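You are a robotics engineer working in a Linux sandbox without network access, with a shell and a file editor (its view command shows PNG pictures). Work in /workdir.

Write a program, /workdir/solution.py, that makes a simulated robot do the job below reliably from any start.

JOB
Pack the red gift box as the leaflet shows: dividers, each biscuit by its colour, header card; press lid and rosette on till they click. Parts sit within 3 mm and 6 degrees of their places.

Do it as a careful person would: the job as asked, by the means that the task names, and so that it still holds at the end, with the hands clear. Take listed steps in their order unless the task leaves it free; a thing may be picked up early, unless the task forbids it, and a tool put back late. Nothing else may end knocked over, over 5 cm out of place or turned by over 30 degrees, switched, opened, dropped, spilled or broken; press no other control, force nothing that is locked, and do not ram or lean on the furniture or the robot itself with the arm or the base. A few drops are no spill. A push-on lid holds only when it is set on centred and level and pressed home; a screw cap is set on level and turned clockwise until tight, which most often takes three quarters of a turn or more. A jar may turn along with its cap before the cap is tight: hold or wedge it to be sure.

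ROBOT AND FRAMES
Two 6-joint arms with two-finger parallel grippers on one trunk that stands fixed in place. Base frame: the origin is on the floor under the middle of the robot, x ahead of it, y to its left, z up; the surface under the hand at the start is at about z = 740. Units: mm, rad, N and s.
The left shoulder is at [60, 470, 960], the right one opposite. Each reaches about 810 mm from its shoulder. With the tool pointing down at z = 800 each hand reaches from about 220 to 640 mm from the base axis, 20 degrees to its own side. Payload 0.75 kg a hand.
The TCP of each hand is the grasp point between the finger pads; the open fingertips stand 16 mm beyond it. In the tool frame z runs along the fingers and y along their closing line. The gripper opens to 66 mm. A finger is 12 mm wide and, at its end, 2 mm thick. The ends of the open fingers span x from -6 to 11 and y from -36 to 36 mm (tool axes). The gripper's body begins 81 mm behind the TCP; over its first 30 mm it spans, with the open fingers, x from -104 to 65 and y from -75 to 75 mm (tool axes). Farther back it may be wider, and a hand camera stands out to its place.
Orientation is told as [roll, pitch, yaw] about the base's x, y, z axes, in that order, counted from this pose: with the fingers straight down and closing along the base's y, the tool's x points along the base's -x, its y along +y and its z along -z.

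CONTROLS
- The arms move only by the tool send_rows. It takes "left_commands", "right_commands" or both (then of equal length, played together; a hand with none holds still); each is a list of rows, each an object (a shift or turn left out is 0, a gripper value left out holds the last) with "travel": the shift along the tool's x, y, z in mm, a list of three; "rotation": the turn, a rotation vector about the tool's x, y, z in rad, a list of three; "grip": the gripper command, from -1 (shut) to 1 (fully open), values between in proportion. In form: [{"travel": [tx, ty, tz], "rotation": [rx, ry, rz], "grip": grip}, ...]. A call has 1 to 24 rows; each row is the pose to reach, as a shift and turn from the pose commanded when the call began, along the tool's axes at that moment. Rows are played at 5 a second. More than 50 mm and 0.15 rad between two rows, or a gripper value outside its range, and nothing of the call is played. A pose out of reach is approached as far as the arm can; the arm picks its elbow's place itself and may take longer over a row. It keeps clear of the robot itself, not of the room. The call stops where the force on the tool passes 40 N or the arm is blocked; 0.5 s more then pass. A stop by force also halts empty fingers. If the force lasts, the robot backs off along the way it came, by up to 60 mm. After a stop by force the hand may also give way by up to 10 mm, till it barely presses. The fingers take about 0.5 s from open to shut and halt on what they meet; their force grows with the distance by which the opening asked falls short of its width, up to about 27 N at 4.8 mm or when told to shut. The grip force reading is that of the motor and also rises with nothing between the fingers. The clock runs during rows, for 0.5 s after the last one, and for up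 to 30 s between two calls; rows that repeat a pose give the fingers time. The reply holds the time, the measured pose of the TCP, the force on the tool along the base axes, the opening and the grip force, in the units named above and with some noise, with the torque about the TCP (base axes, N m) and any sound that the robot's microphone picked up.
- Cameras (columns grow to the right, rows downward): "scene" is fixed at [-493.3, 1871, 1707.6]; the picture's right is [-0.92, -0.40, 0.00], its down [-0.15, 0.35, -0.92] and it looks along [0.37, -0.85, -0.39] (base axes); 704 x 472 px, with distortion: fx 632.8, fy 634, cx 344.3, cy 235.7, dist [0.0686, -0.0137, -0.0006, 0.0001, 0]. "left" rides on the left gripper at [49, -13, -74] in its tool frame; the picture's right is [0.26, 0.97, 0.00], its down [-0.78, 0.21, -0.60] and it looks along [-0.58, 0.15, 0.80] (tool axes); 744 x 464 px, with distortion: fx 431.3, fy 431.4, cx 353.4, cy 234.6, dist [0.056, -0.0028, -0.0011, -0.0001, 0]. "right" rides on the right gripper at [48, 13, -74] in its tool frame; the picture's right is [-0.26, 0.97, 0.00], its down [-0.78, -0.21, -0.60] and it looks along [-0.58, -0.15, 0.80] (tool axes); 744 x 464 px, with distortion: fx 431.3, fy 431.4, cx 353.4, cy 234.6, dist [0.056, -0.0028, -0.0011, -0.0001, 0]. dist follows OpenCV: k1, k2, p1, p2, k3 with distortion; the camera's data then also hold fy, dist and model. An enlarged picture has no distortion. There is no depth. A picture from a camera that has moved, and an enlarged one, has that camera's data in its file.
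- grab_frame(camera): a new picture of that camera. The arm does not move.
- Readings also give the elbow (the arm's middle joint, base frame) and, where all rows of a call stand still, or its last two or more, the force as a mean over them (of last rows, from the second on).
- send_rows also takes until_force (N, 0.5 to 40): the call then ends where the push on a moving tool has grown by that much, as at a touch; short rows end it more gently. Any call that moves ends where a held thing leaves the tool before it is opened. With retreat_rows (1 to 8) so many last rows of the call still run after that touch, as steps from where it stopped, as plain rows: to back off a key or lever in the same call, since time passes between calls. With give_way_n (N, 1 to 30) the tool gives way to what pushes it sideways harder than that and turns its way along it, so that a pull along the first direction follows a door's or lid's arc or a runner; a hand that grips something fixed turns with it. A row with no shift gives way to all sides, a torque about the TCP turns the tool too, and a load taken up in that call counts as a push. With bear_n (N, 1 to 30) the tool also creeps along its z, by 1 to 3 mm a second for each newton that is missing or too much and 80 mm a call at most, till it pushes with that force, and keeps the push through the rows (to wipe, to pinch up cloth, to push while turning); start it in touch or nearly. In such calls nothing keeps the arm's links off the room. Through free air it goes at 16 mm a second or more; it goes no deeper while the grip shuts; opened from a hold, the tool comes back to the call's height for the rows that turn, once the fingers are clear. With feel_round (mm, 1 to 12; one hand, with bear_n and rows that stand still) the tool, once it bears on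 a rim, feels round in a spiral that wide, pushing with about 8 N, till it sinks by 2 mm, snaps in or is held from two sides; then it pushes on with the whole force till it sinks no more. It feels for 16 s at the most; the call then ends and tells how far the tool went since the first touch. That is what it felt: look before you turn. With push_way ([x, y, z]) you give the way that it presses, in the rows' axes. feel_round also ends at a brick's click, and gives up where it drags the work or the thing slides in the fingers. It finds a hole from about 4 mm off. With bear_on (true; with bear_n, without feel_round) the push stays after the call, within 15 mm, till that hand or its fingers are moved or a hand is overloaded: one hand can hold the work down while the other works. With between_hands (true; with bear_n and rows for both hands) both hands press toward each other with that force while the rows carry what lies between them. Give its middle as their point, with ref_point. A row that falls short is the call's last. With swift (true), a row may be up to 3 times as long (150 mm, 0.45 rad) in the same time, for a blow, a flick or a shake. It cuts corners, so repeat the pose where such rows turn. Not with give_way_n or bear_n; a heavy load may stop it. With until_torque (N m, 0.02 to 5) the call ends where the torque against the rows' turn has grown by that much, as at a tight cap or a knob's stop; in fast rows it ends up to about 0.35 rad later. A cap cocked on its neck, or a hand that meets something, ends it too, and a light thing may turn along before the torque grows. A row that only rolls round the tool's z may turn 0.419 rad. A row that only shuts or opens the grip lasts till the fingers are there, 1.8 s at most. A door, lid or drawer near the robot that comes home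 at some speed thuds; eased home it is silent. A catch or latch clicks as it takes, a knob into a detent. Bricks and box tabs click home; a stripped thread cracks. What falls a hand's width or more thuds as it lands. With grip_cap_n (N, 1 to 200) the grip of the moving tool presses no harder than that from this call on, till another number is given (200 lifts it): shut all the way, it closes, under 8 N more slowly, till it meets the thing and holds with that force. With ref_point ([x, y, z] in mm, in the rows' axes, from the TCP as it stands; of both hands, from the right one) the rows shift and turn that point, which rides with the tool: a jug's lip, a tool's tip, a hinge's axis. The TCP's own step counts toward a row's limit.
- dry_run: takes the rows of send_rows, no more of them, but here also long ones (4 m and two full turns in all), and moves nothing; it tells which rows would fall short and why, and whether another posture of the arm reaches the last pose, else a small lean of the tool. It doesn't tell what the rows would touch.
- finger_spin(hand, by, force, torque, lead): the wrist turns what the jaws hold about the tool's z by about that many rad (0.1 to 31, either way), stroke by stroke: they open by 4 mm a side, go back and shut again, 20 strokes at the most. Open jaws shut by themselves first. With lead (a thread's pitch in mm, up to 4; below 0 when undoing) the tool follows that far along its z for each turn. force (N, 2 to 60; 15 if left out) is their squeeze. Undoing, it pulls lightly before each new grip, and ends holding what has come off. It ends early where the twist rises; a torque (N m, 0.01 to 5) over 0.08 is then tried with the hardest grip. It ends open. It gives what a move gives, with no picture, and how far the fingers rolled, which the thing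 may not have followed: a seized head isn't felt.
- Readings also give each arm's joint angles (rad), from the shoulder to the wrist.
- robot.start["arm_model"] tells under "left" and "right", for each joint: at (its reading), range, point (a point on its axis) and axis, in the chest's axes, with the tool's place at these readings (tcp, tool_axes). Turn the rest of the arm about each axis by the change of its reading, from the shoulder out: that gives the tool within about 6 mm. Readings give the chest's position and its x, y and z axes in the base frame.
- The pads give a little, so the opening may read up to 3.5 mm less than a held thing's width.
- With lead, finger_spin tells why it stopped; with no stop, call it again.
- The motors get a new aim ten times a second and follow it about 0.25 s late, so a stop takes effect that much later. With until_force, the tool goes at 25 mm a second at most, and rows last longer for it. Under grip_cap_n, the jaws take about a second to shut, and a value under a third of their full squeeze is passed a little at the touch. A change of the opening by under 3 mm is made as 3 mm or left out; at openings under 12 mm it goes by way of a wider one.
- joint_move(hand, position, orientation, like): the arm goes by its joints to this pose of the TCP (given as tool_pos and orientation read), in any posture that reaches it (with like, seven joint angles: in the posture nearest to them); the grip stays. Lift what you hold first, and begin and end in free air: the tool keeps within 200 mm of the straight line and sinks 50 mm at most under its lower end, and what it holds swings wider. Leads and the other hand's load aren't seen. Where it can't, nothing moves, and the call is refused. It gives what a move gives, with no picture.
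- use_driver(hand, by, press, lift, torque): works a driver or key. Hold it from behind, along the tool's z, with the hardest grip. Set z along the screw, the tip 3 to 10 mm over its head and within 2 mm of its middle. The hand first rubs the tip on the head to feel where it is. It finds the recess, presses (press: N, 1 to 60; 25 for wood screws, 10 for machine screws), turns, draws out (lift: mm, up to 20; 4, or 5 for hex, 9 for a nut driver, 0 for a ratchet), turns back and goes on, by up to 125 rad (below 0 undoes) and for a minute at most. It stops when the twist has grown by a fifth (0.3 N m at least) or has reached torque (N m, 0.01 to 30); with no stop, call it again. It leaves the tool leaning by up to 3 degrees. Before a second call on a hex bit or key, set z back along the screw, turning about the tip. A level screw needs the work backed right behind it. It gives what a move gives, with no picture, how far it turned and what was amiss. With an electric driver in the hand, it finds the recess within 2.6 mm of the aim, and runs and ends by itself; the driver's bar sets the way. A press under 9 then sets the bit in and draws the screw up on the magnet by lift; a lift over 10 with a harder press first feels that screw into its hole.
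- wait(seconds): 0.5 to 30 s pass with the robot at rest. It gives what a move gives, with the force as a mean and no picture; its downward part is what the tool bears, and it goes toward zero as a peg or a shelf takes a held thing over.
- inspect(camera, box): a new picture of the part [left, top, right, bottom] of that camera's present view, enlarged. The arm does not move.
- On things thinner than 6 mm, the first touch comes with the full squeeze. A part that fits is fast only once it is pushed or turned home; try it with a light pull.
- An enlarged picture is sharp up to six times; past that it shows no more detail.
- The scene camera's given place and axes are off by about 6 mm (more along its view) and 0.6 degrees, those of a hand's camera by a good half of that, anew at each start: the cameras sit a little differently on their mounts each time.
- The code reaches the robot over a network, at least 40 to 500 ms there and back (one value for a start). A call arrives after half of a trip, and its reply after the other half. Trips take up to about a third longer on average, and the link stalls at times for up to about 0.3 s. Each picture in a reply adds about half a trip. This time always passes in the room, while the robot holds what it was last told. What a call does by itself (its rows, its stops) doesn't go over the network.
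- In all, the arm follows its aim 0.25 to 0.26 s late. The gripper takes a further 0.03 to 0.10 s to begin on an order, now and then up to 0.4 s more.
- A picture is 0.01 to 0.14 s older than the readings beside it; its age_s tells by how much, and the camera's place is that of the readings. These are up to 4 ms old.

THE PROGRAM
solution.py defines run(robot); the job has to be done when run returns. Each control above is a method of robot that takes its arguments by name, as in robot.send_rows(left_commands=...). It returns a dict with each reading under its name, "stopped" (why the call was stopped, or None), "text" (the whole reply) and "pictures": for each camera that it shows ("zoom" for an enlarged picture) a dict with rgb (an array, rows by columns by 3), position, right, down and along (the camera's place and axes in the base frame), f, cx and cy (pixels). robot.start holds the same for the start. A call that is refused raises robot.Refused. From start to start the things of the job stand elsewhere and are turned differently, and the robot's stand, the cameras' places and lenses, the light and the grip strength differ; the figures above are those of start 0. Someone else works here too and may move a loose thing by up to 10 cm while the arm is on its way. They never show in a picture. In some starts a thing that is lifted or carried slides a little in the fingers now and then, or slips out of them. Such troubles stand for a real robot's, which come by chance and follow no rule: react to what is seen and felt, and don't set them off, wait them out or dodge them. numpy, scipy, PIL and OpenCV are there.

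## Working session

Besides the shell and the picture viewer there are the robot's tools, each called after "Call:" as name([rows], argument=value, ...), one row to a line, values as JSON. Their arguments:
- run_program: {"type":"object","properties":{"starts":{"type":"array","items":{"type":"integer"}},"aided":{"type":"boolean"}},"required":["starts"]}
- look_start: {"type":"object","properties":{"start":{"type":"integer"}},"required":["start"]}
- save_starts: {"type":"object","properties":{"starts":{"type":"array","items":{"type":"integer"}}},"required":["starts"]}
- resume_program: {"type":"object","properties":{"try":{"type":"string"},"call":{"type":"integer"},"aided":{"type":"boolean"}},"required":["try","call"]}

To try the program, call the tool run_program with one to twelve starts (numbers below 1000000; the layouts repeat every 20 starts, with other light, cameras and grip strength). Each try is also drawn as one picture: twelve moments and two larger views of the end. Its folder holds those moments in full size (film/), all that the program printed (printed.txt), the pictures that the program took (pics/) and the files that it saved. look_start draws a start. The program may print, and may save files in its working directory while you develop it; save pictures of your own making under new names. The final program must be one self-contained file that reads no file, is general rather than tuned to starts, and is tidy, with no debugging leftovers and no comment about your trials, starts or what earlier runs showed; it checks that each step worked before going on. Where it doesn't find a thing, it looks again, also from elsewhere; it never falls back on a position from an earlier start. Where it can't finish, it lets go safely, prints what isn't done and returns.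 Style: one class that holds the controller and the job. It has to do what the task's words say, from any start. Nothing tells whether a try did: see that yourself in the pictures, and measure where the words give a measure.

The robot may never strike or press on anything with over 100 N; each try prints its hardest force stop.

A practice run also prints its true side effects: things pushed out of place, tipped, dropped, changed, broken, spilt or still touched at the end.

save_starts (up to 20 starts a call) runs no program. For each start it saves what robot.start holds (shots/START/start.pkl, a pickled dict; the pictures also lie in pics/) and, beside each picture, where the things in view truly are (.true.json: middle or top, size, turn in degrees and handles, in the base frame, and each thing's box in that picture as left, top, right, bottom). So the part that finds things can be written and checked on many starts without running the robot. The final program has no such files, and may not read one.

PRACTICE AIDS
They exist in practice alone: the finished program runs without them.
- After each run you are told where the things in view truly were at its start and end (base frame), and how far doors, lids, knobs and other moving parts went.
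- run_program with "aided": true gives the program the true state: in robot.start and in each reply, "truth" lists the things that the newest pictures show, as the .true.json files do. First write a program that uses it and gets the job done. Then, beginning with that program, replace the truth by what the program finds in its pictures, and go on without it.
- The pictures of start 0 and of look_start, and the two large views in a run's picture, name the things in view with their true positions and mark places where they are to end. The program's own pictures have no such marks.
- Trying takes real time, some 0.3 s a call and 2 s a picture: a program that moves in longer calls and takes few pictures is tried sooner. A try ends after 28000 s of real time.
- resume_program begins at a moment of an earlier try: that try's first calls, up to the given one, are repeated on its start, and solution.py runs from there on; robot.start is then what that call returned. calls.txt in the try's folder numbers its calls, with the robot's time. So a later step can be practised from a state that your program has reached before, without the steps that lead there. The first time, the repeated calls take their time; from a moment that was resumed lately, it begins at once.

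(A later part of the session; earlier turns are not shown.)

```bash
cd /workdir && wc -l src/*.py && grep -n "def gold_edge" -A6 src/vis.py && cat tmp/build.py
```

```text
   128 src/arm.py
    83 src/geo.py
   447 src/job1.py
   135 src/job2.py
   446 src/job3.py
   123 src/job4.py
     4 src/job5.py
   376 src/things.py
   290 src/vis.py
  2032 total
125:def gold_edge(inside, outside):
126-    return is_yellow(inside) & (goldness(inside) > goldness(outside) + 0.04) & ~is_robot(outside)
127-
128-
129-def ink_edge(inside, outside):
130-    return (redness(inside) > redness(outside) + 0.06) & (redness(outside) < 0.42) & (yellowness(outside) > 0.02) \
131-        & (inside[..., 1] < outside[..., 1])
import sys,glob
parts=['geo','vis','things','arm']+sorted(f[13:-3] for f in glob.glob('/workdir/src/job*.py'))
s=''.join(open(f'/workdir/src/{p}.py').read() for p in parts)
if len(sys.argv)>1:
    s+=open('/workdir/tmp/hooks.py').read()
    for f in sys.argv[1:]:
        s+='\n'+(open(f).read() if f.endswith('.py') else f)+'\n'
compile(s,'solution.py','exec')
open('/workdir/solution.py','w').write(s)
print(len(s.splitlines()),'lines')
```

```bash
cd /workdir && cat src/geo.py src/vis.py
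```

```text
import functools
import itertools
from types import SimpleNamespace as Record

import cv2
import numpy as np
from scipy.spatial.distance import cdist
from scipy.spatial.transform import Rotation

X, Y, Z = np.eye(3)
DOWN = np.diag([-1.0, 1.0, -1.0])


# ---------------------------------------------------------------- poses

def turn(vector):
    """Rotation matrix of a rotation vector."""
    return cv2.Rodrigues(np.asarray(vector, float))[0]


def about(axis, angle):
    return turn(np.multiply(axis, angle))


def turn_vector(matrix):
    return Rotation.from_matrix(matrix[:3, :3]).as_rotvec()


def pose(place=(0, 0, 0), axes=np.eye(3)):
    result = np.eye(4)
    result[:3, :3] = axes
    result[:3, 3] = place
    return result


def twist(six):
    """Pose made of a shift and a rotation vector."""
    return pose(six[:3], turn(six[3:6]))


def six_of(frame):
    return np.r_[frame[:3, 3], turn_vector(frame)]


def small_twist(frame):
    return np.r_[frame[:3, 3], frame[2, 1], frame[0, 2], frame[1, 0]]


def inverse(frame):
    return pose(-frame[:3, 3] @ frame[:3, :3], frame[:3, :3].T)


def carry(frame, points):
    return np.asarray(points, float) @ frame[:3, :3].T + frame[:3, 3]


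def unit(vectors):
    vectors = np.asarray(vectors, float)
    return vectors / np.maximum(np.linalg.norm(vectors, axis=-1, keepdims=True), 1e-9)


def shifted(frame, shift):
    return pose(frame[:3, 3] + shift, frame[:3, :3])


def blend(first, second, share):
    """The pose that lies this share of the way from the first to the second."""
    axes = turn(share * turn_vector(second[:3, :3] @ first[:3, :3].T)) @ first[:3, :3]
    return pose(first[:3, 3] + share * (second[:3, 3] - first[:3, 3]), axes)


def difference(frame, other):
    """Shift and turn, in base axes, that take the other pose to this one."""
    return np.r_[frame[:3, 3] - other[:3, 3], turn_vector(frame[:3, :3] @ other[:3, :3].T)]


def yaw_of(frame):
    return np.arctan2(frame[1, 0] - frame[0, 1], frame[0, 0] + frame[1, 1])


def hand_axes(yaw, tilt=0.0):
    """The fingers point down, then swing forward by the tilt, away from the hand's camera."""
    return about(Z, yaw) @ about(Y, -tilt) @ DOWN
# ---------------------------------------------------------------- pictures

def make_view(picture, balance=(1.0, 1.0, 1.0), fingers=()):
    """A picture without distortion, with its camera's data. Each finger is a set of points in the camera's frame."""
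    rgb = np.minimum(np.asarray(picture["rgb"], np.float32) * np.float32(balance), np.float32(255 * min(balance)))
    focal, centre = float(picture["f"]), np.array([picture["cx"], picture["cy"]], float)
    if "dist" in picture:
        given = np.array([[focal, 0, centre[0]], [0, picture["fy"], centre[1]], [0, 0, 1]])
        wanted = np.array([[focal, 0, centre[0]], [0, focal, centre[1]], [0, 0, 1]])
        rgb = cv2.undistort(rgb, given, np.asarray(picture["dist"], float), None, wanted)
    axes = Rotation.from_matrix(np.column_stack([picture[k] for k in ("right", "down", "along")]))
    view = Record(rgb=rgb, focal=focal, centre=centre, read=pose(picture["position"], axes.as_matrix()))
    view.free = free_of_robot(view, fingers)
    return view


def free_of_robot(view, fingers):
    """One where the picture shows neither its margin, nor a finger, nor a large dark patch that reaches in; else zero."""
    hidden = np.zeros(view.rgb.shape[:2], np.uint8)
    for points in fingers:
        cv2.fillConvexPoly(hidden, cv2.convexHull(project(view, points).astype(np.int32)), 1)
    hidden = grow(hidden, 9)
    _, labels, stats, _ = cv2.connectedComponentsWithStats((is_robot(view.rgb) & ~hidden).astype(np.uint8))
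    reaching = np.setdiff1d(np.r_[labels[[0, -1]].ravel(), labels[:, [0, -1]].ravel()], 0)
    patches = np.isin(labels, reaching[stats[reaching, cv2.CC_STAT_AREA] > 1000])
    return np.pad(~(hidden | grow(patches, 5))[2:-2, 2:-2], 2).astype(np.float32)


def grow(mask, size):
    return cv2.dilate(mask.astype(np.uint8), np.ones((size, size), np.uint8)) > 0


def dimming(rgb):
    """Gains that make the fingers, the darkest sixth of a hand camera's picture, dark where it is overexposed."""
    return np.full(3, min(1.0, 38 / np.percentile(rgb.mean(-1), 15)))


def white_balance(rgb):
    """Gains that make the table, the commonest light and pale surface, grey."""
    top = rgb.max(-1)
    pale = rgb[(top > 110) & (top < 0.96 * top.max()) & (rgb.min(-1) > 0.65 * top)]
    return np.median(pale.mean(1, keepdims=True) / pale, 0) if len(pale) > 2000 else np.ones(3)


def project(view, points):
    """Pixels of points that are given in the camera's frame."""
    return view.centre + view.focal * points[..., :2] / np.maximum(points[..., 2:], 1.0)


def sample(image, pixels):
    pixels = np.asarray(pixels, np.float32)
    if not pixels.size:
        return np.zeros(pixels.shape[:2] + image.shape[2:], np.float32)
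    return cv2.remap(image, pixels[..., 0], pixels[..., 1], cv2.INTER_LINEAR, borderMode=cv2.BORDER_CONSTANT)


def redness(rgb):
    return (rgb[..., 0] - np.maximum(rgb[..., 1], rgb[..., 2])) / (rgb[..., 0] + 25.0)


def yellowness(rgb):
    return (rgb[..., 1] - rgb[..., 2]) / (rgb[..., 1] + 25.0)


def goldness(rgb):
    """Above zero where a colour is nearer to yellow than wood is, however pale."""
    return rgb @ np.float32([-0.6, 1, -0.4]) / (rgb[..., 1] + 25.0)


def paleness(rgb):
    return rgb.min(-1) / (rgb.max(-1) + 1.0)


def is_robot(rgb):
    top = rgb.max(-1)
    return (top < 85) & (top - rgb.min(-1) < 0.3 * top + 12)


def is_red(rgb):
    return (redness(rgb) > 0.36) & (yellowness(rgb) < 0.15)


def is_yellow(rgb):
    return (yellowness(rgb) > np.maximum(0.19, 0.12 + 1.1 * redness(rgb))) & (redness(rgb) > -0.03)


def is_gold(rgb):
    return (goldness(rgb) > 0) & (yellowness(rgb) > 0.09) & (redness(rgb) > -0.03)


def is_wood(rgb):
    return (redness(rgb) > 0.1) & (redness(rgb) < 0.26) & (yellowness(rgb) > 0.16) & (yellowness(rgb) < 0.45)


def is_cream(rgb):
    return (yellowness(rgb) > 0.04) & (paleness(rgb) > 0.62)


def is_pink(rgb):
    return (yellowness(rgb) < -0.11) & (rgb[..., 0] > 1.12 * rgb[..., 1] + 5) & (redness(rgb) < 0.33)


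def is_green(rgb):
    return rgb[..., 1] > 1.1 * np.maximum(rgb[..., 0], rgb[..., 2]) + 4


def is_brown(rgb):
    return (redness(rgb) > 0.19) & (redness(rgb) < 0.42) & (yellowness(rgb) > 0.04) & (yellowness(rgb) < 0.26)


def is_white(rgb):
    return (paleness(rgb) > 0.84) & (rgb.max(-1) > 85)


def red_edge(inside, outside):
    return (redness(inside) > 0.25) & (yellowness(inside) < 0.15) & (redness(inside) > redness(outside) + 0.2) \
        & (outside[..., 1] > inside[..., 1] + 15) & ~is_robot(outside) & ~is_yellow(outside)


def yellow_edge(inside, outside):
    """Near the box, yellow takes on some of its red."""
    return (yellowness(inside) > np.maximum(0.19, yellowness(outside) + 0.09)) & ~is_robot(outside)


def gold_edge(inside, outside):
    return is_yellow(inside) & (goldness(inside) > goldness(outside) + 0.04) & ~is_robot(outside)


def ink_edge(inside, outside):
    return (redness(inside) > redness(outside) + 0.06) & (redness(outside) < 0.42) & (yellowness(outside) > 0.02) \
        & (inside[..., 1] < outside[..., 1])


def clear_edge(inside, outside):
    return (inside.sum(-1) < outside.sum(-1)) & ~is_robot(inside)


def icing_edge(test):
    return lambda inside, outside: test(inside) & ~is_robot(outside) & ~test(outside)


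def white_edge(inside, outside):
    """In the box, white takes on some of its colours."""
    tinted = (paleness(inside) > 0.6) & (paleness(inside) > paleness(outside) + 0.2)
    return (is_white(inside) | tinted) & ~is_robot(inside) & ~is_robot(outside)


def dark_edge(inside, outside):
    return is_robot(inside) & (outside.sum(-1) > 1.5 * inside.sum(-1) + 40)


# ---------------------------------------------------------------- outlines

def line(start, end, outward, test, bevel=0.0, spacing=3.0):
    """Points on a straight edge, with its direction, its outer side and the test of its colours."""
    start, end = np.asarray(start, float), np.asarray(end, float)
    count = max(2, int(np.linalg.norm(end - start) / spacing))
    points = start + np.outer((np.arange(count) + 0.5) / count, end - start)
    return Record(points=points, along=np.tile(unit(end - start), (count, 1)),
                  outward=np.tile(np.asarray(outward, float), (count, 1)), test=test, bevel=bevel, rough=0.0)


def circle(count):
    angles = np.linspace(0, 2 * np.pi, count, endpoint=False)
    return np.column_stack([np.cos(angles), np.sin(angles), np.zeros(count)])


def turned(eye, rings, test, rough=0.0):
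    """Silhouette of a body that is round about z, give or take rough mm. Each ring has a radius, a height and a rounding."""
    edges, rings = [], np.array(rings, float)
    for outward in np.split(circle(72), 8):
        wide, deep = rings[:, :1] - outward @ eye, eye[2] - rings[:, 1:2]
        radius, height, bevel = rings[np.argmax(np.arctan2(wide, deep) + rings[:, 2:] / np.hypot(wide, deep), 0)].T
        edges.append(Record(points=radius[:, None] * outward + np.outer(height, Z), along=np.cross(Z, outward),
                            outward=outward, test=test, bevel=bevel.mean(), rough=rough))
    return edges


def thin(edge, keep):
    edge.points, edge.along, edge.outward = edge.points[keep], edge.along[keep], edge.outward[keep]


def prism(eye, corners, axis, low, high, test, bevel=0.0, spacing=3.0, trim=0.0, ends=(True, True)):
    """Silhouette of a polygon, counter-clockwise about the axis, that is drawn out along that axis."""
    corners = np.asarray(corners, float)
    following = np.roll(corners, -1, 0)
    normals = unit(np.cross(following - corners, axis))
    facing = np.sum(normals * (eye - corners), 1) > 0
    edges = []
    for i, (start, end, normal) in enumerate(zip(corners, following, normals)):
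        cut = unit(end - start) * trim
        for level, sign, wanted in ((low, -1, ends[0]), (high, 1, ends[1])):
            if wanted and (sign * (eye @ axis - level) > 0) != facing[i]:
                edges.append(line(start + cut + level * axis, end - cut + level * axis,
                                  normal + sign * axis, test, bevel, spacing))
        if facing[i] != facing[i - 1] and high - low > 10:
            edges.append(line(start + (low + trim) * axis, start + (high - trim) * axis,
                              normal + normals[i - 1], test, bevel, spacing))
    return edges


def rectangle(half_x, half_y, middle_x=0.0):
    return [(middle_x + sx * half_x, sy * half_y, 0) for sx, sy in ((1, -1), (1, 1), (-1, 1), (-1, -1))]


# ---------------------------------------------------------------- fitting outlines to pictures

def find_edges(view, edges, placed, reach):
    """Looks across each expected edge point, up to reach mm, for a step between the right colours."""
    points, along, outward = (np.vstack([getattr(e, key) for e in edges]) for key in ("points", "along", "outward"))
    group = np.concatenate([np.full(len(e.points), i) for i, e in enumerate(edges)])
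    bevel, rough = np.array([(e.bevel, e.rough) for e in edges])[group].T
    seen = carry(placed, points)
    scale = view.focal / max(np.median(np.r_[seen[:, 2], placed[2, 3]]), 60.0)
    width = float(np.clip(scale * max(reach, 2.5 * rough.max(initial=0)), 2.0, 70.0))
    pixels = project(view, seen)
    tangent = unit(project(view, carry(placed, points + 0.1 * along)) - pixels)
    normal = tangent[:, ::-1] * (1, -1)
    normal *= np.sign(np.sum(normal * (project(view, carry(placed, points + 0.1 * outward)) - pixels), 1))[:, None]
    pixels = pixels + normal * (bevel * view.focal / np.maximum(seen[:, 2], 1.0))[:, None]
    size = np.array(view.rgb.shape[1::-1])
    shown = (seen[:, 2] > 25) & np.all((pixels > 4) & (pixels < size - 5), 1)
    margin = 5
    steps = np.arange(-2 * int(np.ceil(width)) - margin, 2 * int(np.ceil(width)) + margin + 1) * 0.5
    across = np.clip(pixels, -100, 2000)[:, None] + steps[None, :, None] * normal[:, None]
    profile = sum(sample(view.rgb, across + k * tangent[:, None]) for k in (-1.5, -0.5, 0.5, 1.5)) / 4
    slope = np.linalg.norm(profile[:, 4:] + profile[:, 3:-1] - profile[:, 1:-3] - profile[:, :-4], axis=2) / 2
    before, here, after = (slope[:, margin - 2 + k:slope.shape[1] - margin + 2 + k] for k in (-1, 0, 1))
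    inside, outside = profile[:, :-2 * margin], profile[:, 2 * margin:]
    near_inside = profile[:, 2:-2 * margin + 2]
    good = (here >= before) & (here > after) & (here > 5) & shown[:, None]
    good &= np.all((across > 1) & (across < size - 2), 2)[:, 2 * margin:]
    for test in {e.test for e in edges}:
        rows = np.isin(group, [i for i, e in enumerate(edges) if e.test is test])
        good[rows] &= test(inside[rows], outside[rows]) | test(near_inside[rows], outside[rows])
    offsets = steps[margin:-margin]
    score = np.where(good, here / (1 + (offsets / width) ** 2), 0)
    best = score.argmax(1)
    rows = np.flatnonzero(score.max(1) > 0)
    a, b, c = (s[rows, best[rows]] for s in (before, here, after))
    offset = offsets[best[rows]] + 0.25 * (a - c) / np.minimum(a - 2 * b + c, -1e-6)
    facing = np.column_stack([np.ones(len(points)), np.minimum(outward ** 2, 1)])
    return Record(points=points[rows], normal=normal[rows], bevel=bevel[rows], group=group[rows], width=width,
                  pixels=pixels[rows] + offset[:, None] * normal[rows], rough=scale * rough[rows],
                  facing=facing[rows], expected=(shown & ~is_robot(outside[:, len(offsets) // 2])) @ facing)


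def misses(view, match, placed):
    """By how many pixels the edges that were found lie outside the outline, and how that changes with its pose."""
    seen = carry(placed, match.points)
    error = np.sum((match.pixels - project(view, seen)) * match.normal, 1) - match.bevel * view.focal / seen[:, 2]
    depth = np.sum(match.normal * seen[:, :2], 1) + match.bevel
    slope = np.column_stack([-match.normal, depth / seen[:, 2]]) * view.focal / seen[:, 2:]
    return error, np.hstack([slope, np.cross(seen, slope)])


def fit(layout, mean, doubt, reaches, start=None):
    """Finds the unknowns that lay outlines on pictures.

    layout(unknowns) lists (view, outline, the outline's pose in that camera's frame). The unknowns are
    expected about the mean with the covariance doubt; reaches are the search widths in mm, round by round.
    For each outline the result counts the points expected and hit: all of them, and those that face x, y and z.
    """
    root, count = np.linalg.cholesky(doubt), len(mean)
    state = np.zeros(count) if start is None else np.linalg.solve(root, start - mean)
    information, items = np.eye(count), layout(mean + root @ state)
    for index, reach in enumerate(reaches):
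        if index == 0 or reach > 4:
            nearby = [layout(mean + root @ (state + step)) for step in 1e-3 * np.eye(count)]
            motions = [np.column_stack([small_twist(near[i][2] @ inverse(placed)) / 1e-3 for near in nearby])
                       for i, (_, _, placed) in enumerate(items)]
        matches = [find_edges(view, outline(inverse(placed)[:3, 3]), placed, reach) for view, outline, placed in items]
        for share in (0.6, 0.3, 0.15):
            information, pull = np.eye(count), state.copy()
            for (view, _, placed), match, motion in zip(items, matches, motions):
                error, slope = misses(view, match, placed)
                scale = np.maximum(max(share * match.width, 0.6), 2 * match.rough)
                crowd = 1 + np.bincount(match.group)[match.group] / 4.0
                weight = 1 / (1 + (error / scale) ** 2) ** 2 / (crowd * np.maximum(0.25, 0.3 * scale) ** 2)
                slope = slope @ motion
                information += slope.T @ (slope * weight[:, None])
                pull += slope.T @ (weight * error)
            state = state - np.linalg.solve(information, pull)
            items = layout(mean + root @ state)
    errors = [misses(view, match, placed)[0] for (view, _, placed), match in zip(items, matches)]
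    hits = np.array([(np.abs(error) < max(1.2, 0.4 * match.width) + match.rough) @ match.facing
                     for error, match in zip(errors, matches)])
    return Record(values=mean + root @ state, doubt=root @ np.linalg.solve(information, root.T), items=items,
                  matches=matches, errors=errors, hits=hits, expected=np.array([m.expected for m in matches]),
                  strain=float(state @ state))
```

```bash
cd /workdir && cat src/things.py src/arm.py
```

```text
# ---------------------------------------------------------------- the things

TABLE = 740.0
TABLE_TOP = (490.0, 0.0), (290.0, 620.0)
WORKPLACE = 238.0, 560.0
CELL = 1.5
GLANCING = 0.6
LEAFLET = Record(half_width=210.0, length=300.0, lean=0.525)
ICINGS = {"brown": is_brown, "pink": is_pink, "green": is_green, "white": is_white}
ICING_EDGES = {colour: white_edge if test is is_white else icing_edge(test) for colour, test in ICINGS.items()}
CARD_FRAME = 33.65, 31.7
KNOB = 16.5
BISCUIT_RINGS = [(12.4, 2.5, 5.8), (11.5, -1.4, 6.7)]
ROSETTE_RINGS = [(18.3, 0.0, 3.4), (12.0, 7.0, 3.4), (9.0, -10.0, 3.4)]
FINGER = np.array([(-1, 0, 16), (8, 0, 16), (-1, 2, 16), (9, 2, 16), (-25, 6, -48), (-25, 26, -48), (21, 28, -45), (18, 8, -45)])
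BOX = Record(half=(74.1, 98.2), height=36.5, wall=3.0, floor=4.0, pitch=48.0, pocket=87.6, pocket_top=20.5)


def finger_outline(gap):
    """Edges of both fingers in the tool's frame."""
    def outline(eye):
        edges = []
        for side in (1, -1):
            def at(x, y, z):
                return x, side * (gap / 2 + y), z
            if side * eye[1] < gap / 2 - 4:
                edges.append(line(at(-1.98, 0.13, 14), at(-19.40, 4.98, -34), -X, dark_edge, spacing=2.0))
                edges.append(line(at(0, -0.07, 16), at(7, -0.07, 16), Z, dark_edge, spacing=1.0))
            edges.append(line(at(9.07, 2.59, 14), at(14.64, 14.86, -14), X, dark_edge, spacing=1.5))
        return edges
    return outline


def box_outline(eye):
    """The box's silhouette, without the pocket and without the foot of a wall that is seen at a glancing angle."""
    half_x, half_y = BOX.half
    edges = prism(eye, rectangle(half_x - 1, half_y - 1), Z, 1.5, BOX.height - 1, red_edge, bevel=1.0, trim=3.0)
    for edge in edges:
        points, rays = edge.points, eye - edge.points
        outward = np.sum(rays * edge.outward * (1, 1, 0), 1)
        thin(edge, ((points[:, 0] < half_x - 3) | (np.abs(points[:, 1]) > 44))
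             & ((points[:, 2] > 2) | (outward > GLANCING * rays[:, 2])))
    return edges


def divider_outline(thing, eye):
    """In the wooden rack only the upper part shows; in the box, or from the divider's own plane, only the top."""
    _, length, height = thing.kind.half
    corners = [(0, length, -height), (0, length, height), (0, -length, height), (0, -length, -height)]
    test = yellow_edge if thing.packed or thing.lodged or thing.arm else gold_edge
    edges = prism(eye, corners, X, -1.2, 1.2, test, spacing=2.5, trim=2.0)
    edgewise = abs(eye[0]) < 0.25 * np.linalg.norm(eye)
    lowest = height - 1 if thing.packed or thing.lodged or edgewise else -height - 1 if thing.arm else -8
    for edge in edges:
        thin(edge, edge.points[:, 2] > lowest)
    return edges


def card_outline(thing, eye):
    """Both edges of the frame that is printed on the face in view; in its stand or pocket, only the upper part."""
    face = np.sign(eye[0])
    corners = [np.array((face, y * CARD_FRAME[0], z * CARD_FRAME[1])) for y, z in ((1, -1), (1, 1), (-1, 1), (-1, -1))]
    edges, lowest = [], -35 if thing.arm and not thing.lodged else -14
    for start, end in zip(corners, corners[1:] + corners[:1]):
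        way = unit(end - start)
        for outward in (np.cross(way, X), np.cross(X, way)):
            edges.append(line(start + 2 * way + 0.5 * outward, end - 2 * way + 0.5 * outward, outward, ink_edge, spacing=2.0))
    for edge in edges:
        thin(edge, (edge.points[:, 2] > lowest) & (abs(eye[0]) > 0.25 * np.linalg.norm(eye)))
    return edges


def biscuit_outline(thing, eye):
    """In the box, the lower half is lost in shadow."""
    return turned(eye, BISCUIT_RINGS[:1 if thing.packed else 2], ICING_EDGES[thing.colour], 0.8)


def lid_outline(thing, eye):
    rim = prism(eye, rectangle(*thing.kind.half[:2]), Z, -thing.kind.rest, 0.0, clear_edge, spacing=4.0, trim=6.0)
    return rim + turned(eye, [(8.0, 1.0, 1.0), (8.0, KNOB - 1.3, 1.0)], red_edge)


def rosette_outline(thing, eye):
    return turned(eye, ROSETTE_RINGS, yellow_edge, 0.8)


# ---------------------------------------------------------------- maps of the table

def colours_at(view, points):
    """The colours that a picture shows at these points, and where they count."""
    seen = carry(inverse(view.camera), points)
    pixels = np.clip(project(view, seen), -100, 2000)
    return sample(view.rgb, pixels), (seen[..., 2] > 20) & (sample(view.free, pixels) > 0.99)


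def level_grid(area, height, cell=CELL):
    """Points over an area, given as its middle and half its size: rows run along y, columns along x."""
    xs, ys = (middle + np.arange(-half, half + cell / 2, cell) for middle, half in zip(*area))
    return np.stack(np.broadcast_arrays(xs[None], ys[:, None], TABLE + height), -1)


def plan_view(view, points):
    """The picture laid on a level grid. It counts where the camera looks down on it steeply enough."""
    rgb, counts = colours_at(view, points)
    rays = view.camera[:3, 3] - points
    return rgb, counts & (np.hypot(rays[..., 0], rays[..., 1]) < 1.7 * rays[..., 2])


def blobs(views, area, heights, test, share=0.7):
    """Patches that pass the test at all these heights in this share of the pictures: each one's pose, length and width."""
    mask = True
    for height in heights:
        points, votes, seen = level_grid(area, height), 0, 0
        for view in views:
            rgb, counts = plan_view(view, points)
            votes, seen = votes + (grow(test(rgb) & counts, 3) & counts), seen + counts
        mask = mask & (votes > share * seen)
    mask = cv2.morphologyEx(mask.astype(np.uint8), cv2.MORPH_CLOSE, np.ones((4, 4), np.uint8))
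    for contour in cv2.findContours(mask, cv2.RETR_EXTERNAL, cv2.CHAIN_APPROX_SIMPLE)[0]:
        middle, size, angle = cv2.minAreaRect(contour)
        yaw = np.radians(angle - 90 * (size[0] > size[1]))
        place = points[0, 0] + CELL * np.r_[middle, 0] - (CELL / 2, CELL / 2, 0)
        yield pose(place, about(Z, (yaw + np.pi / 2) % np.pi - np.pi / 2)), CELL * max(size), CELL * min(size)


def edge_field(view, points):
    """Edges of a plan view as complex numbers that turn twice as fast as their normals, and where they count."""
    rgb, counts = plan_view(view, points)
    smooth = cv2.GaussianBlur(np.log(rgb + 20), (0, 0), 0.8)
    slope = cv2.Sobel(smooth, -1, 1, 0) + 1j * cv2.Sobel(smooth, -1, 0, 1)
    counts = ~grow(~counts, 3)
    return counts * np.sum(slope ** 2, -1) / (np.sum(np.abs(slope) ** 2, -1) + 0.25 ** 2), counts


def bare_spots(views, area, radius):
    """Places round which one of the pictures shows a plain surface, nearest to the robot's middle line first."""
    points = level_grid(area, 2.0)
    bare = np.zeros(points.shape[:2], bool)
    for view in views:
        field, counts = edge_field(view, points)
        edges = np.hypot(cv2.blur(field.real, (3, 3)), cv2.blur(field.imag, (3, 3))) > 0.45
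        plain = np.pad(counts & ~edges & is_white(plan_view(view, points)[0]), 1).astype(np.uint8)
        bare |= CELL * cv2.distanceTransform(plain, cv2.DIST_L2, 5)[1:-1, 1:-1] > radius
    return sorted(points[::8, ::8][bare[::8, ::8]], key=lambda point: point[0] + 1.5 * abs(point[1]))


def spot_box(views):
    """Where a red rectangle of the box's size fits best: its pose, and how well it fits."""
    cell, evidence = 5.0, 0.0
    points = level_grid(TABLE_TOP, 25.0, cell)
    for view in views:
        rgb, counts = colours_at(view, points)
        evidence = evidence + counts * np.where(is_red(rgb), 1.0, -1.0)
    evidence = np.clip(evidence, -1, 1).astype(np.float32)
    grid = np.stack(np.meshgrid(*[np.arange(-30, 31) * cell] * 2), -1)
    best = (-np.inf, None)
    for yaw in np.radians(np.arange(-88, 90, 4)):
        beyond = np.max(np.abs(grid @ about(Z, yaw)[:2, :2]) - BOX.half, -1)
        kernel = np.select([beyond < 3, beyond < 25], [1.0, -0.5], 0.0).astype(np.float32)
        score = cv2.filter2D(np.maximum(evidence, 0), -1, kernel, borderType=cv2.BORDER_CONSTANT) \
            + cv2.filter2D(np.minimum(evidence, 0), -1, np.maximum(kernel, 0) / 2, borderType=cv2.BORDER_CONSTANT)
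        at = np.unravel_index(score.argmax(), score.shape)
        best = max(best, (score[at] / np.sum(kernel > 0) - 0.02 * abs(yaw), pose((*points[at][:2], TABLE), about(Z, yaw))),
                   key=lambda entry: entry[0])
    return best[::-1]


def spot_leaflet(views, box):
    """The leaflet's pose: that of the leaning plane behind the box on which the pictures agree about the print."""
    grid = np.stack(np.broadcast_arrays(0.0, np.arange(-400.0, 401, 5)[None], np.arange(15.0, 170, 5)[:, None]), -1)

    def inks(frame, points):
        shown = [colours_at(view, carry(frame, points)) for view in views]
        counts = np.array([counts for _, counts in shown])
        ink = np.array([np.clip(redness(rgb), 0, 0.3) for rgb, _ in shown])
        mean = np.sum(ink * counts, 0) / np.maximum(counts.sum(0), 1)
        return mean, np.sum(np.abs(ink - mean) * counts, 0) / np.maximum(counts.sum(0), 1)

    frames = [box @ pose((behind, 0, 0), about(Z, yaw) @ about(Y, LEAFLET.lean))
              for behind in np.arange(100, 200, 6) for yaw in np.radians(np.arange(-9, 10, 3))]
    frame = min(frames, key=lambda frame: inks(frame, grid[:, 55:-55])[1].mean())
    mean, spread = inks(frame, grid)
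    printed = np.convolve(np.maximum(mean - 2 * spread, 0).sum(0), np.ones(int(2 * LEAFLET.half_width / 5) - 6), "same")
    return frame @ pose((0, np.mean(grid[0, printed > 0.99 * printed.max(), 1]), 0))


def spot_dividers(views, area, kind):
    """Along each golden line, a divider is the stretch of its length that is seen to end on both sides."""
    top, half, reach = kind.rest + kind.half[2] - 1, int(kind.half[1]), 220
    strip = np.stack(np.broadcast_arrays(np.arange(-6.0, 7)[None], np.arange(-reach, reach + 1.0)[:, None], 0), -1)
    middles = np.arange(half + 20, 2 * reach - half - 20)
    for frame, length, width in blobs(views, area, (top - 2, kind.rest - 2), is_gold, 0.55):
        if length > 60 and width < 28:
            frame = pose((*frame[:2, 3], TABLE + top), frame[:3, :3])
            shown = [plan_view(view, carry(frame, strip)) for view in views]
            votes = sum((is_gold(rgb) & counts).any(1) & counts.all(1) for rgb, counts in shown)
            seen = sum(counts.all(1) for _, counts in shown)
            inside, beyond = (np.convolve(np.where(seen, votes / np.maximum(seen, 1), unseen), np.ones(20) / 20, "same")
                              for unseen in (0, 1))
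            ends = np.array([inside[middles + side * (half - 9)] - beyond[middles + side * (half + 11)] for side in (1, -1)])
            best = np.argmax(ends.sum(0))
            if ends[:, best].min() > 0.5 and inside[middles[best] - half + 15:middles[best] + half - 15].min() > 0.6:
                yield frame @ pose((0, middles[best] - reach, 0)), None


def spot_card(views, area, kind):
    """The card is found by the near edge of its wooden stand and by the cream that rises over it."""
    cream = [frame[:2, 3] for frame, length, _ in blobs(views, area, (kind.rest - 8, kind.rest + 26), is_cream) if length > 40]
    for frame, length, width in blobs(views, area, [8.0], is_wood):
        if 44 < length < 80 and 10 < width < 42 and any(np.linalg.norm(place - frame[:2, 3]) < 25 for place in cream):
            yield frame @ pose((10 - width / 2, 0, 0)), None


def spot_rosette(views, area, kind):
    for frame, length, width in blobs(views, area, [kind.rest], is_yellow):
        if 38 < width and length < 68:
            yield pose(frame[:3, 3]), None


def spot_lid(views, area, kind):
    """The lid is found by its knob; its yaw is that at which its rim lies on the most edges."""
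    for frame, length, width in blobs(views, area, [kind.rest + 7], is_red):
        if 10 < width < 23 and length < 36:
            points = level_grid((frame[:2, 3], (132, 132)), kind.rest - 2)
            field, counts = (sum(layers) for layers in zip(*(edge_field(view, points) for view in views)))
            field = field / np.maximum(counts, 1)
            rim = prism(1e4 * Z, rectangle(*kind.half[:2]), Z, 0, 0, None)
            on_rim, normals = (np.vstack([getattr(edge, key) for edge in rim]) @ (1, 1j, 0) for key in ("points", "outward"))

            def score(yaw):
                cells = np.outer((0.98, 1.0, 1.02), on_rim) * np.exp(1j * yaw) / CELL + len(points) // 2 * (1 + 1j)
                found = field[np.rint(cells.imag).astype(int), np.rint(cells.real).astype(int)]
                return np.mean(np.max(np.real(found * np.conj(normals * np.exp(1j * yaw)) ** 2), 0))

            yaw = max(np.radians(np.arange(-90, 90)), key=score)
            if score(yaw) > 0.1:
                yield pose(frame[:3, 3], about(Z, yaw)), None


def spot_biscuits(views, area, kind):
    """Biscuits are found by their round edges, outside and at the hole, and named by their icing, which light may bleach."""
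    points = level_grid(area, kind.rest + 1)
    steps = np.arange(-16, 17) * CELL
    offsets = steps[None] + 1j * steps[:, None]
    outer, inner = (np.exp(-((np.abs(offsets) - radius) / 2) ** 2) for radius in (18.8, 4.5))
    rims, double = 0.8 * outer / outer.sum() + 0.2 * inner / inner.sum(), np.exp(2j * np.angle(offsets))
    field, seen = (sum(layers) for layers in zip(*(edge_field(view, points) for view in views)))
    field = field / np.maximum(seen, 1)
    kernels = [rims * double * (1 + np.cos(np.angle(double) - way)) for way in np.radians([0, 90, 180, 270])]
    score = np.min([sum(cv2.filter2D(np.array(part(field), float), -1, part(kernel)) for part in (np.real, np.imag))
                    for kernel in kernels], 0)
    peaks = (score == cv2.dilate(score, np.ones((31, 31)))) & (score > 0.3)
    icing = np.array([11 * circle(48) + 5 * Z, 15 * circle(48) + 3 * Z])
    for place in points[peaks][np.argsort(-score[peaks])]:
        rgb = np.vstack([rgb[counts] for rgb, counts in (plan_view(view, place + icing) for view in views)])
        for colour, test in ICINGS.items():
            if len(rgb) and np.mean(test(rgb)) > (0.75 if test is is_white else 0.2):
                yield pose(place), colour
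                break


def spot_hole(views, place):
    """The middle of a biscuit that lies near this place, by the shade in its hole; or None."""
    points = level_grid((place[:2], (20, 20)), place[2] - TABLE + 5.5, 0.4)
    radius = np.linalg.norm(points[..., :2] - place[:2], axis=-1)
    hole, ring = radius < 5, np.abs(radius - 9.5) < 2.5
    scores = [cv2.filter2D(np.log(np.minimum(rgb[..., 1], np.median(rgb[ring, 1])) + 10), -1, ring / ring.sum() - hole / hole.sum())
              for rgb, counts in (plan_view(view, points) for view in views) if counts[radius < 15].mean() > 0.95]
    score = np.mean(scores, 0) * (radius < 8) if scores else 0 * radius
    return np.r_[points[np.unravel_index(score.argmax(), score.shape)][:2], place[2]] if score.max() > 0.2 else None


# ---------------------------------------------------------------- kinds of parts

def grasps(height, offsets, tilts, yaws, cost=0.0):
    """Poses of the fingertips in a part's frame, each with what speaks against it."""
    return [(pose((0, offset, height), hand_axes(yaw, tilt)), cost + 3 * tilt ** 2 + (offset / 70) ** 2)
            for offset, tilt, yaw in itertools.product(offsets, tilts, yaws)]


HALF_TURNS = 0.0, np.pi
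DIAGONALS = np.radians([45, 135, -45, -135])
ALL_ROUND = np.radians(np.arange(0, 360, 15))
TILTS = 0.0, 0.15, 0.3, 0.45, 0.6, 0.75

# A part's frame lies at its middle, z up, and a flat part's x is its normal; the lid's lies at the foot of its knob.
#   rest: height of that frame over the table where the part is laid out
#   margin: room that the hands leave round it there
#   loose, gripped, seated: doubt about its pose there, in the fingers and in its place
#   taken, set: turns about z that change nothing where it is taken and where it is set
#   grasps, offer: how it is held to be set down, and to be handed to the other hand
#   width, opening, parting, squeeze: for the fingers
#   poised: its poses in the frame of its place for which the hand needs reach and room
#   entry: height over its place at which it begins to enter
#   stages: for each stage of the way in, the height aimed at, the height to get under, and the shifts by which it is rocked
#   astray: how far off it may be on that way
LONG = Record(name="long divider", half=(1.0, 95.0, 14.0), rest=22.0, margin=0.0, outline=divider_outline, spot=spot_dividers,
              loose=(5, 1, 0.7, 0.004, 0.015, 0.03), gripped=(3, 0.15, 3, 0.002, 0.06, 0.002),
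              seated=(0.6, 0.3, 3, 0.03, 0.03, 0.006), taken=HALF_TURNS, set=HALF_TURNS,
              grasps=grasps(-2.5, (24, -24, -62, -72), (-0.3, -0.15, *TILTS), [np.pi / 2])
              + grasps(0.5, (-58, -64), (0.53, 0.6, 0.68, 0.75), [np.pi / 2], 0.8),
              offer=grasps(-2.5, [-80], [0.75], [np.pi / 2]),
              width=2.0, opening=13.0, parting=13.0, squeeze=200, poised=[pose()],
              entry=34.0, stages=((29, 31.3, 0.6 * Y), (20, 23, 1.3 * X), (0, 10)), astray=(4, 5, 12, 0.12, 0.08, 0.03))
SHORT = Record(**{**vars(LONG), "name": "short divider", "half": (1.0, 70.5, 14.0),
                  "grasps": grasps(-2.5, (0, 4, -40, -45), (-0.3, -0.15, *TILTS), [np.pi / 2]),
                  "offer": grasps(-2.5, [-60], [0.85], [np.pi / 2]),
                  "stages": ((23, 28, 0.6 * Y), (9, 12.5, 1.3 * X), (0, 10))})
BISCUIT = Record(name="biscuit", half=(18.5, 18.5, 8.0), rest=12.0, margin=0.0, outline=biscuit_outline, spot=spot_biscuits,
                 loose=(6, 6, 0.3, 1e-3, 1e-3, 1e-3), gripped=(3, 0.3, 1.5, 1e-3, 1e-3, 1e-3),
                 seated=(3, 3, 0.1, 1e-3, 1e-3, 1e-3), taken=ALL_ROUND, set=DIAGONALS,
                 grasps=grasps(-1.0, [0], TILTS, [0]), width=37.0, opening=52.0, parting=42.0, squeeze=4,
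                 poised=[pose(29 * Z)], entry=34.0)
CARD = Record(name="card", half=(1.0, 37.0, 35.0), rest=43.0, margin=10.0, outline=card_outline, spot=spot_card,
              loose=(8, 4, 0.7, 0.004, 0.04, 0.06), gripped=LONG.gripped,
              seated=(1.5, 1, 4, 0.03, 0.08, 0.01), taken=[0.0], set=[0.0],
              grasps=grasps(19.0, (0, -12, -22), (*TILTS, 0.9), [np.pi / 2])
              + grasps(19.0, (0, 12, 22), (*TILTS, 0.9), [-np.pi / 2]),
              width=2.0, opening=16.0, parting=16.0, squeeze=200, poised=[pose()],
              entry=17.0, stages=((6.5, 12.5), (0, 8)), astray=(3, 5, 8, 0.1, 0.08, 0.05))
LID = Record(name="lid", half=(77.5, 101.5, 9.0), rest=9.0, margin=0.0, outline=lid_outline, spot=spot_lid,
             loose=(5, 5, 0.6, 0.003, 0.003, 0.03), gripped=(1.5, 0.4, 2, 0.005, 0.03, 0.012),
             seated=(0.7, 0.7, 1, 0.003, 0.003, 0.005), taken=HALF_TURNS, set=HALF_TURNS,
             grasps=grasps(4.0, [0], TILTS, ALL_ROUND[:12]), width=18.0, opening=34.0, parting=34.0, squeeze=200,
             poised=[pose()], entry=9.0, stages=((-4, 4, 0.6 * X, 0.6 * Y),), astray=(3.0, 3.0, 6.0, 0.08, 0.08, 0.04))
ROSETTE = Record(name="rosette", half=(22.0, 22.0, 13.0), rest=13.0, margin=3.0, outline=rosette_outline, spot=spot_rosette,
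                 loose=(6, 6, 0.6, 0.01, 0.01, 0.01), gripped=(3, 1.0, 2, 0.02, 0.06, 0.01),
                 seated=(1, 1, 3, 0.02, 0.02, 0.01), taken=ALL_ROUND, set=ALL_ROUND,
                 grasps=grasps(-4.0, [0], TILTS, [0]), width=43.0, opening=60.0, parting=56.0, squeeze=20,
                 poised=[pose(), pose(axes=about(Y, 0.15))],
                 entry=15.0, stages=((8, 12, X, Y), (-1, 6, 0.8 * X, 0.8 * Y)), astray=(3.0, 3.0, 8.0, 0.1, 0.1, np.pi))
DIVIDERS = LONG, SHORT
FITTINGS = LONG, SHORT, LID
FLAT = LONG, SHORT, CARD
KINDS = LONG, SHORT, LID, ROSETTE, CARD, BISCUIT
BISCUIT_GAP = 35.0
BISCUIT_PLAY = 1.9
CARD_LEANS = 0.0, 0.12, 0.24, 0.36
CARD_COCK = 0.15
CARD_HOOKED = 11.0
TOUCHES = grasps(0.0, [0], TILTS[:4], ALL_ROUND[::2])
MEETINGS = [pose((x, y, 110), about(Z, yaw)) for yaw in (0.75, 0.4, 0.0, -0.4) for x in (-135, -95) for y in (-30, 30)]

# The leaflet's rows of biscuits from near to far, each from left to right.
ROWS = ("brown", "pink", "green", "white"), ("pink", "green", "white", "brown"), ("green", "white", "brown", "pink")


def leaned(place, angle):
    """The card's place in the box's frame, turned about the card's foot so that its top comes towards the box."""
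    foot = carry(place, -CARD.half[2] * Z)
    return pose(foot) @ pose(axes=about(Y, -angle)) @ pose(-foot) @ place


def lean_cost(angle):
    return angle and 2 + 10 * angle


def cocked(place, side, angle, inset):
    """The card's place, turned in its plane so that the foot's corner on this side is lowest, and set in from that side."""
    corner = pose((0, side * CARD.half[1], -CARD.half[2]))
    return place @ corner @ pose(-side * inset * Y, about(X, -side * angle)) @ inverse(corner)


def leaflet_steps():
    """The parts in the leaflet's order, each with its place in the box's frame."""
    def step(kind, x, y, z, yaw=0.0, colour=None):
        return Record(kind=kind, colour=colour, place=pose((x, y, z), about(Z, yaw)), thing=None)

    pitch, floor, lid = BOX.pitch, BOX.floor, BOX.height + 1
    return [*(step(LONG, side * pitch / 2, 0, floor + LONG.half[2]) for side in (1, -1)),
            *(step(SHORT, 0, side * pitch, floor + SHORT.half[2], np.pi / 2) for side in (1, 0, -1)),
            *(step(BISCUIT, (i - 1) * pitch, (1.5 - k) * pitch, floor + BISCUIT.half[2], colour=colour)
              for i, row in enumerate(ROWS) for k, colour in enumerate(row)),
            step(CARD, BOX.pocket, 0, floor + CARD.half[2]), step(LID, 0, 0, lid), step(ROSETTE, 0, 0, lid + KNOB - 1)]


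# ---------------------------------------------------------------- the arms

JOINTS = [0, 1, 3, 4, 5, 6]
WRIST_REACH = 603.0
SPARE = 0.07
FRICTION = np.array([0.003, 0.0195, 0.0075, 0.003, 0.004, 0.004])
MOST_LEAD = FRICTION + 0.011
STICKING = np.array([0.3, 0.6, 0.3, 0.0, 0.0, 0.0])
SAG = np.array([-4.8e-5, -2.0e-5])


def read_pose(reply, name):
    axes = Rotation.from_euler("xyz", reply[name + "_orientation"]).as_matrix() @ DOWN
    return pose(reply[name + "_tool_pos"], axes)


def make_arm(start, name, first):
    """An arm's links and its state; its calibration begins at this index of the belief."""
    model = start["arm_model"][name]
    _, shoulder, _, elbow, _, wrist, _ = np.array(model["point"])
    chest = pose(start["chest position"], Rotation.from_matrix(np.transpose(start["chest axes"])).as_matrix())
    upper, outward = elbow - shoulder, unit((wrist - shoulder) * (1, 1, 0))
    lens = make_view(start["pictures"][name])
    return Record(name=name, side=np.sign(shoulder[1]), base=chest @ pose(shoulder), upper=np.linalg.norm(upper),
                  fore=np.linalg.norm(wrist - elbow), hand=np.linalg.norm(model["tcp"] - wrist),
                  bend=np.arctan2(upper @ outward, upper[2]) - model["at"][1], limits=np.array(model["range"])[JOINTS],
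                  offsets=slice(first, first + 6), shift=slice(first + 6, first + 9),
                  mounting=slice(first + 9, first + 15), flex=slice(first + 15, first + 21),
                  mount=inverse(read_pose(start, name)) @ lens.read, lens=lens,
                  lead=np.array([FRICTION, -FRICTION]), aim=None, joints=None, gap=None, load=None, held=None,
                  stopped=True, parked=False, balance=dimming(lens.rgb))


def forward(arm, joints):
    """The tool's pose as it is read at these joint angles."""
    upper, fore = joints[1] + arm.bend, joints[1] + joints[2]
    waist = about(Z, joints[0])
    axes = waist @ about(Y, fore) @ about(Z, joints[3]) @ about(Y, joints[4]) @ about(Z, joints[5])
    wrist = waist @ (arm.upper * np.array([np.sin(upper), 0, np.cos(upper)])
                     + arm.fore * np.array([np.sin(fore), 0, np.cos(fore)]))
    return arm.base @ pose(wrist + arm.hand * axes[:, 2], axes)


def backward(arm, tool, reach=np.inf):
    """The joint angles at which this pose is read, or None beyond the reach."""
    local = inverse(arm.base) @ tool
    wrist = local[:3, 3] - arm.hand * local[:3, 2]
    span = np.linalg.norm(wrist)
    if not 150 < span <= reach:
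        return None
    waist, polar = np.arctan2(wrist[1], wrist[0]), np.arccos(wrist[2] / span)
    upper = polar - np.arccos(min(1.0, (arm.upper ** 2 + span ** 2 - arm.fore ** 2) / (2 * arm.upper * span)))
    fore = polar + np.arccos(min(1.0, (arm.fore ** 2 + span ** 2 - arm.upper ** 2) / (2 * arm.fore * span)))
    rest = (about(Z, waist) @ about(Y, fore)).T @ local[:3, :3]
    return np.array([waist, upper - arm.bend, fore - upper + arm.bend, np.arctan2(rest[1, 2], rest[0, 2]),
                     np.arccos(np.clip(rest[2, 2], -1, 1)), np.arctan2(rest[2, 1], -rest[2, 0])])


def jacobian(arm, joints):
    """Shift and turn of the tool, in base axes, for each joint."""
    tool = forward(arm, joints)
    return np.column_stack([difference(forward(arm, joints + step), tool) / 1e-5 for step in 1e-5 * np.eye(6)])


def sag(arm, joints):
    """How far the command stands from a joint that rests in the middle of its friction."""
    tool = forward(arm, joints)
    radius = np.linalg.norm((tool[:3, 3] - 120 * tool[:3, 2] - arm.base[:3, 3])[:2])
    levers = np.array([radius, radius - arm.upper * np.sin(joints[1] + arm.bend)])
    return np.r_[0, SAG * levers, 0, 0, 0]


# ---------------------------------------------------------------- room for the hands

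def wire(*corners, spacing=14.0):
    """Points along the lines that join these corners."""
    corners = np.array(corners, float)
    return np.vstack([np.linspace(a, b, int(np.linalg.norm(b - a) / spacing) + 2)[:-1]
                      for a, b in zip(corners, corners[1:])] + [corners[-1:]])


def hand_points(gap):
    """Points on the fingers, the rail, the housing and the camera, in the tool's frame."""
    half = gap / 2
    side = np.vstack([wire((-1, half + 2, 16), (-7, half + 9, 0), (-29, half + 27, -48), spacing=3.0),
                      wire((9, half + 2, 16), (12, half + 9, 0), (17, half + 18, -20), (28, half + 27, -45), spacing=3.0),
                      wire((-1, half, 16), (-29, half + 3, -48)), wire((9, half, 16), (28, half + 3, -45)),
                      wire((-25, 0, -68), (-25, 77, -68), (25, 77, -68), (25, 0, -68)),
                      wire((-25, 0, -104), (-25, 77, -104), (25, 77, -104), (25, 0, -104), spacing=25.0),
                      wire((-85, 23, -85), (-108, 23, -97), (-106, 23, -135), spacing=25.0),
                      [(52, 8, -62), (52, 23, -62), (66, 8, -76), (66, 23, -76), (28, 28, -200), (-28, 28, -200)]])
    return np.vstack([side, side * (1, -1, 1)])


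def arm_points(arm, joints):
    """A few points on the hand and the forearm."""
    tool = forward(arm, joints)
    polar = joints[1] + arm.bend
    elbow = carry(arm.base, about(Z, joints[0]) @ (arm.upper * np.array([np.sin(polar), 0, np.cos(polar)])))
    hand = carry(tool, [(0, 30, 10), (0, -30, 10), (0, 45, -40), (0, -45, -40), (0, 65, -85), (0, -65, -85),
                        (0, 0, -85), (45, 0, -75), (-45, 0, -110), (-90, 0, -110), (0, 0, -145)])
    return np.vstack([hand, wire(tool[:3, 3] - arm.hand * tool[:3, 2], elbow, spacing=50.0)])


def block(frame, half, middle=(0, 0, 0)):
    return inverse(frame @ pose(middle)), np.array(half, float)


def clearance(points, blocks):
    """Least distance of the points from the blocks; below zero inside one."""
    least = np.inf
    for into, half in blocks:
        beyond = np.abs(carry(into, points)) - half
        least = min(least, np.min(np.linalg.norm(np.maximum(beyond, 0), axis=1) + np.minimum(beyond.max(1), 0)))
    return least


def crossed(eye, points, blocks, reach):
    """Whether the lines of sight to the points pass through a block, up to reach mm behind the points."""
    hit = np.zeros(len(points), bool)
    for into, half in blocks:
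        start = carry(into, eye)
        way = carry(into, points) - start + 1e-6
        near, far = np.sort([(-half - start) / way, (half - start) / way], 0)
        hit |= np.maximum(near.max(1), 0) < np.minimum(far.min(1), 1 + reach / np.linalg.norm(way, axis=1))
    return hit
```

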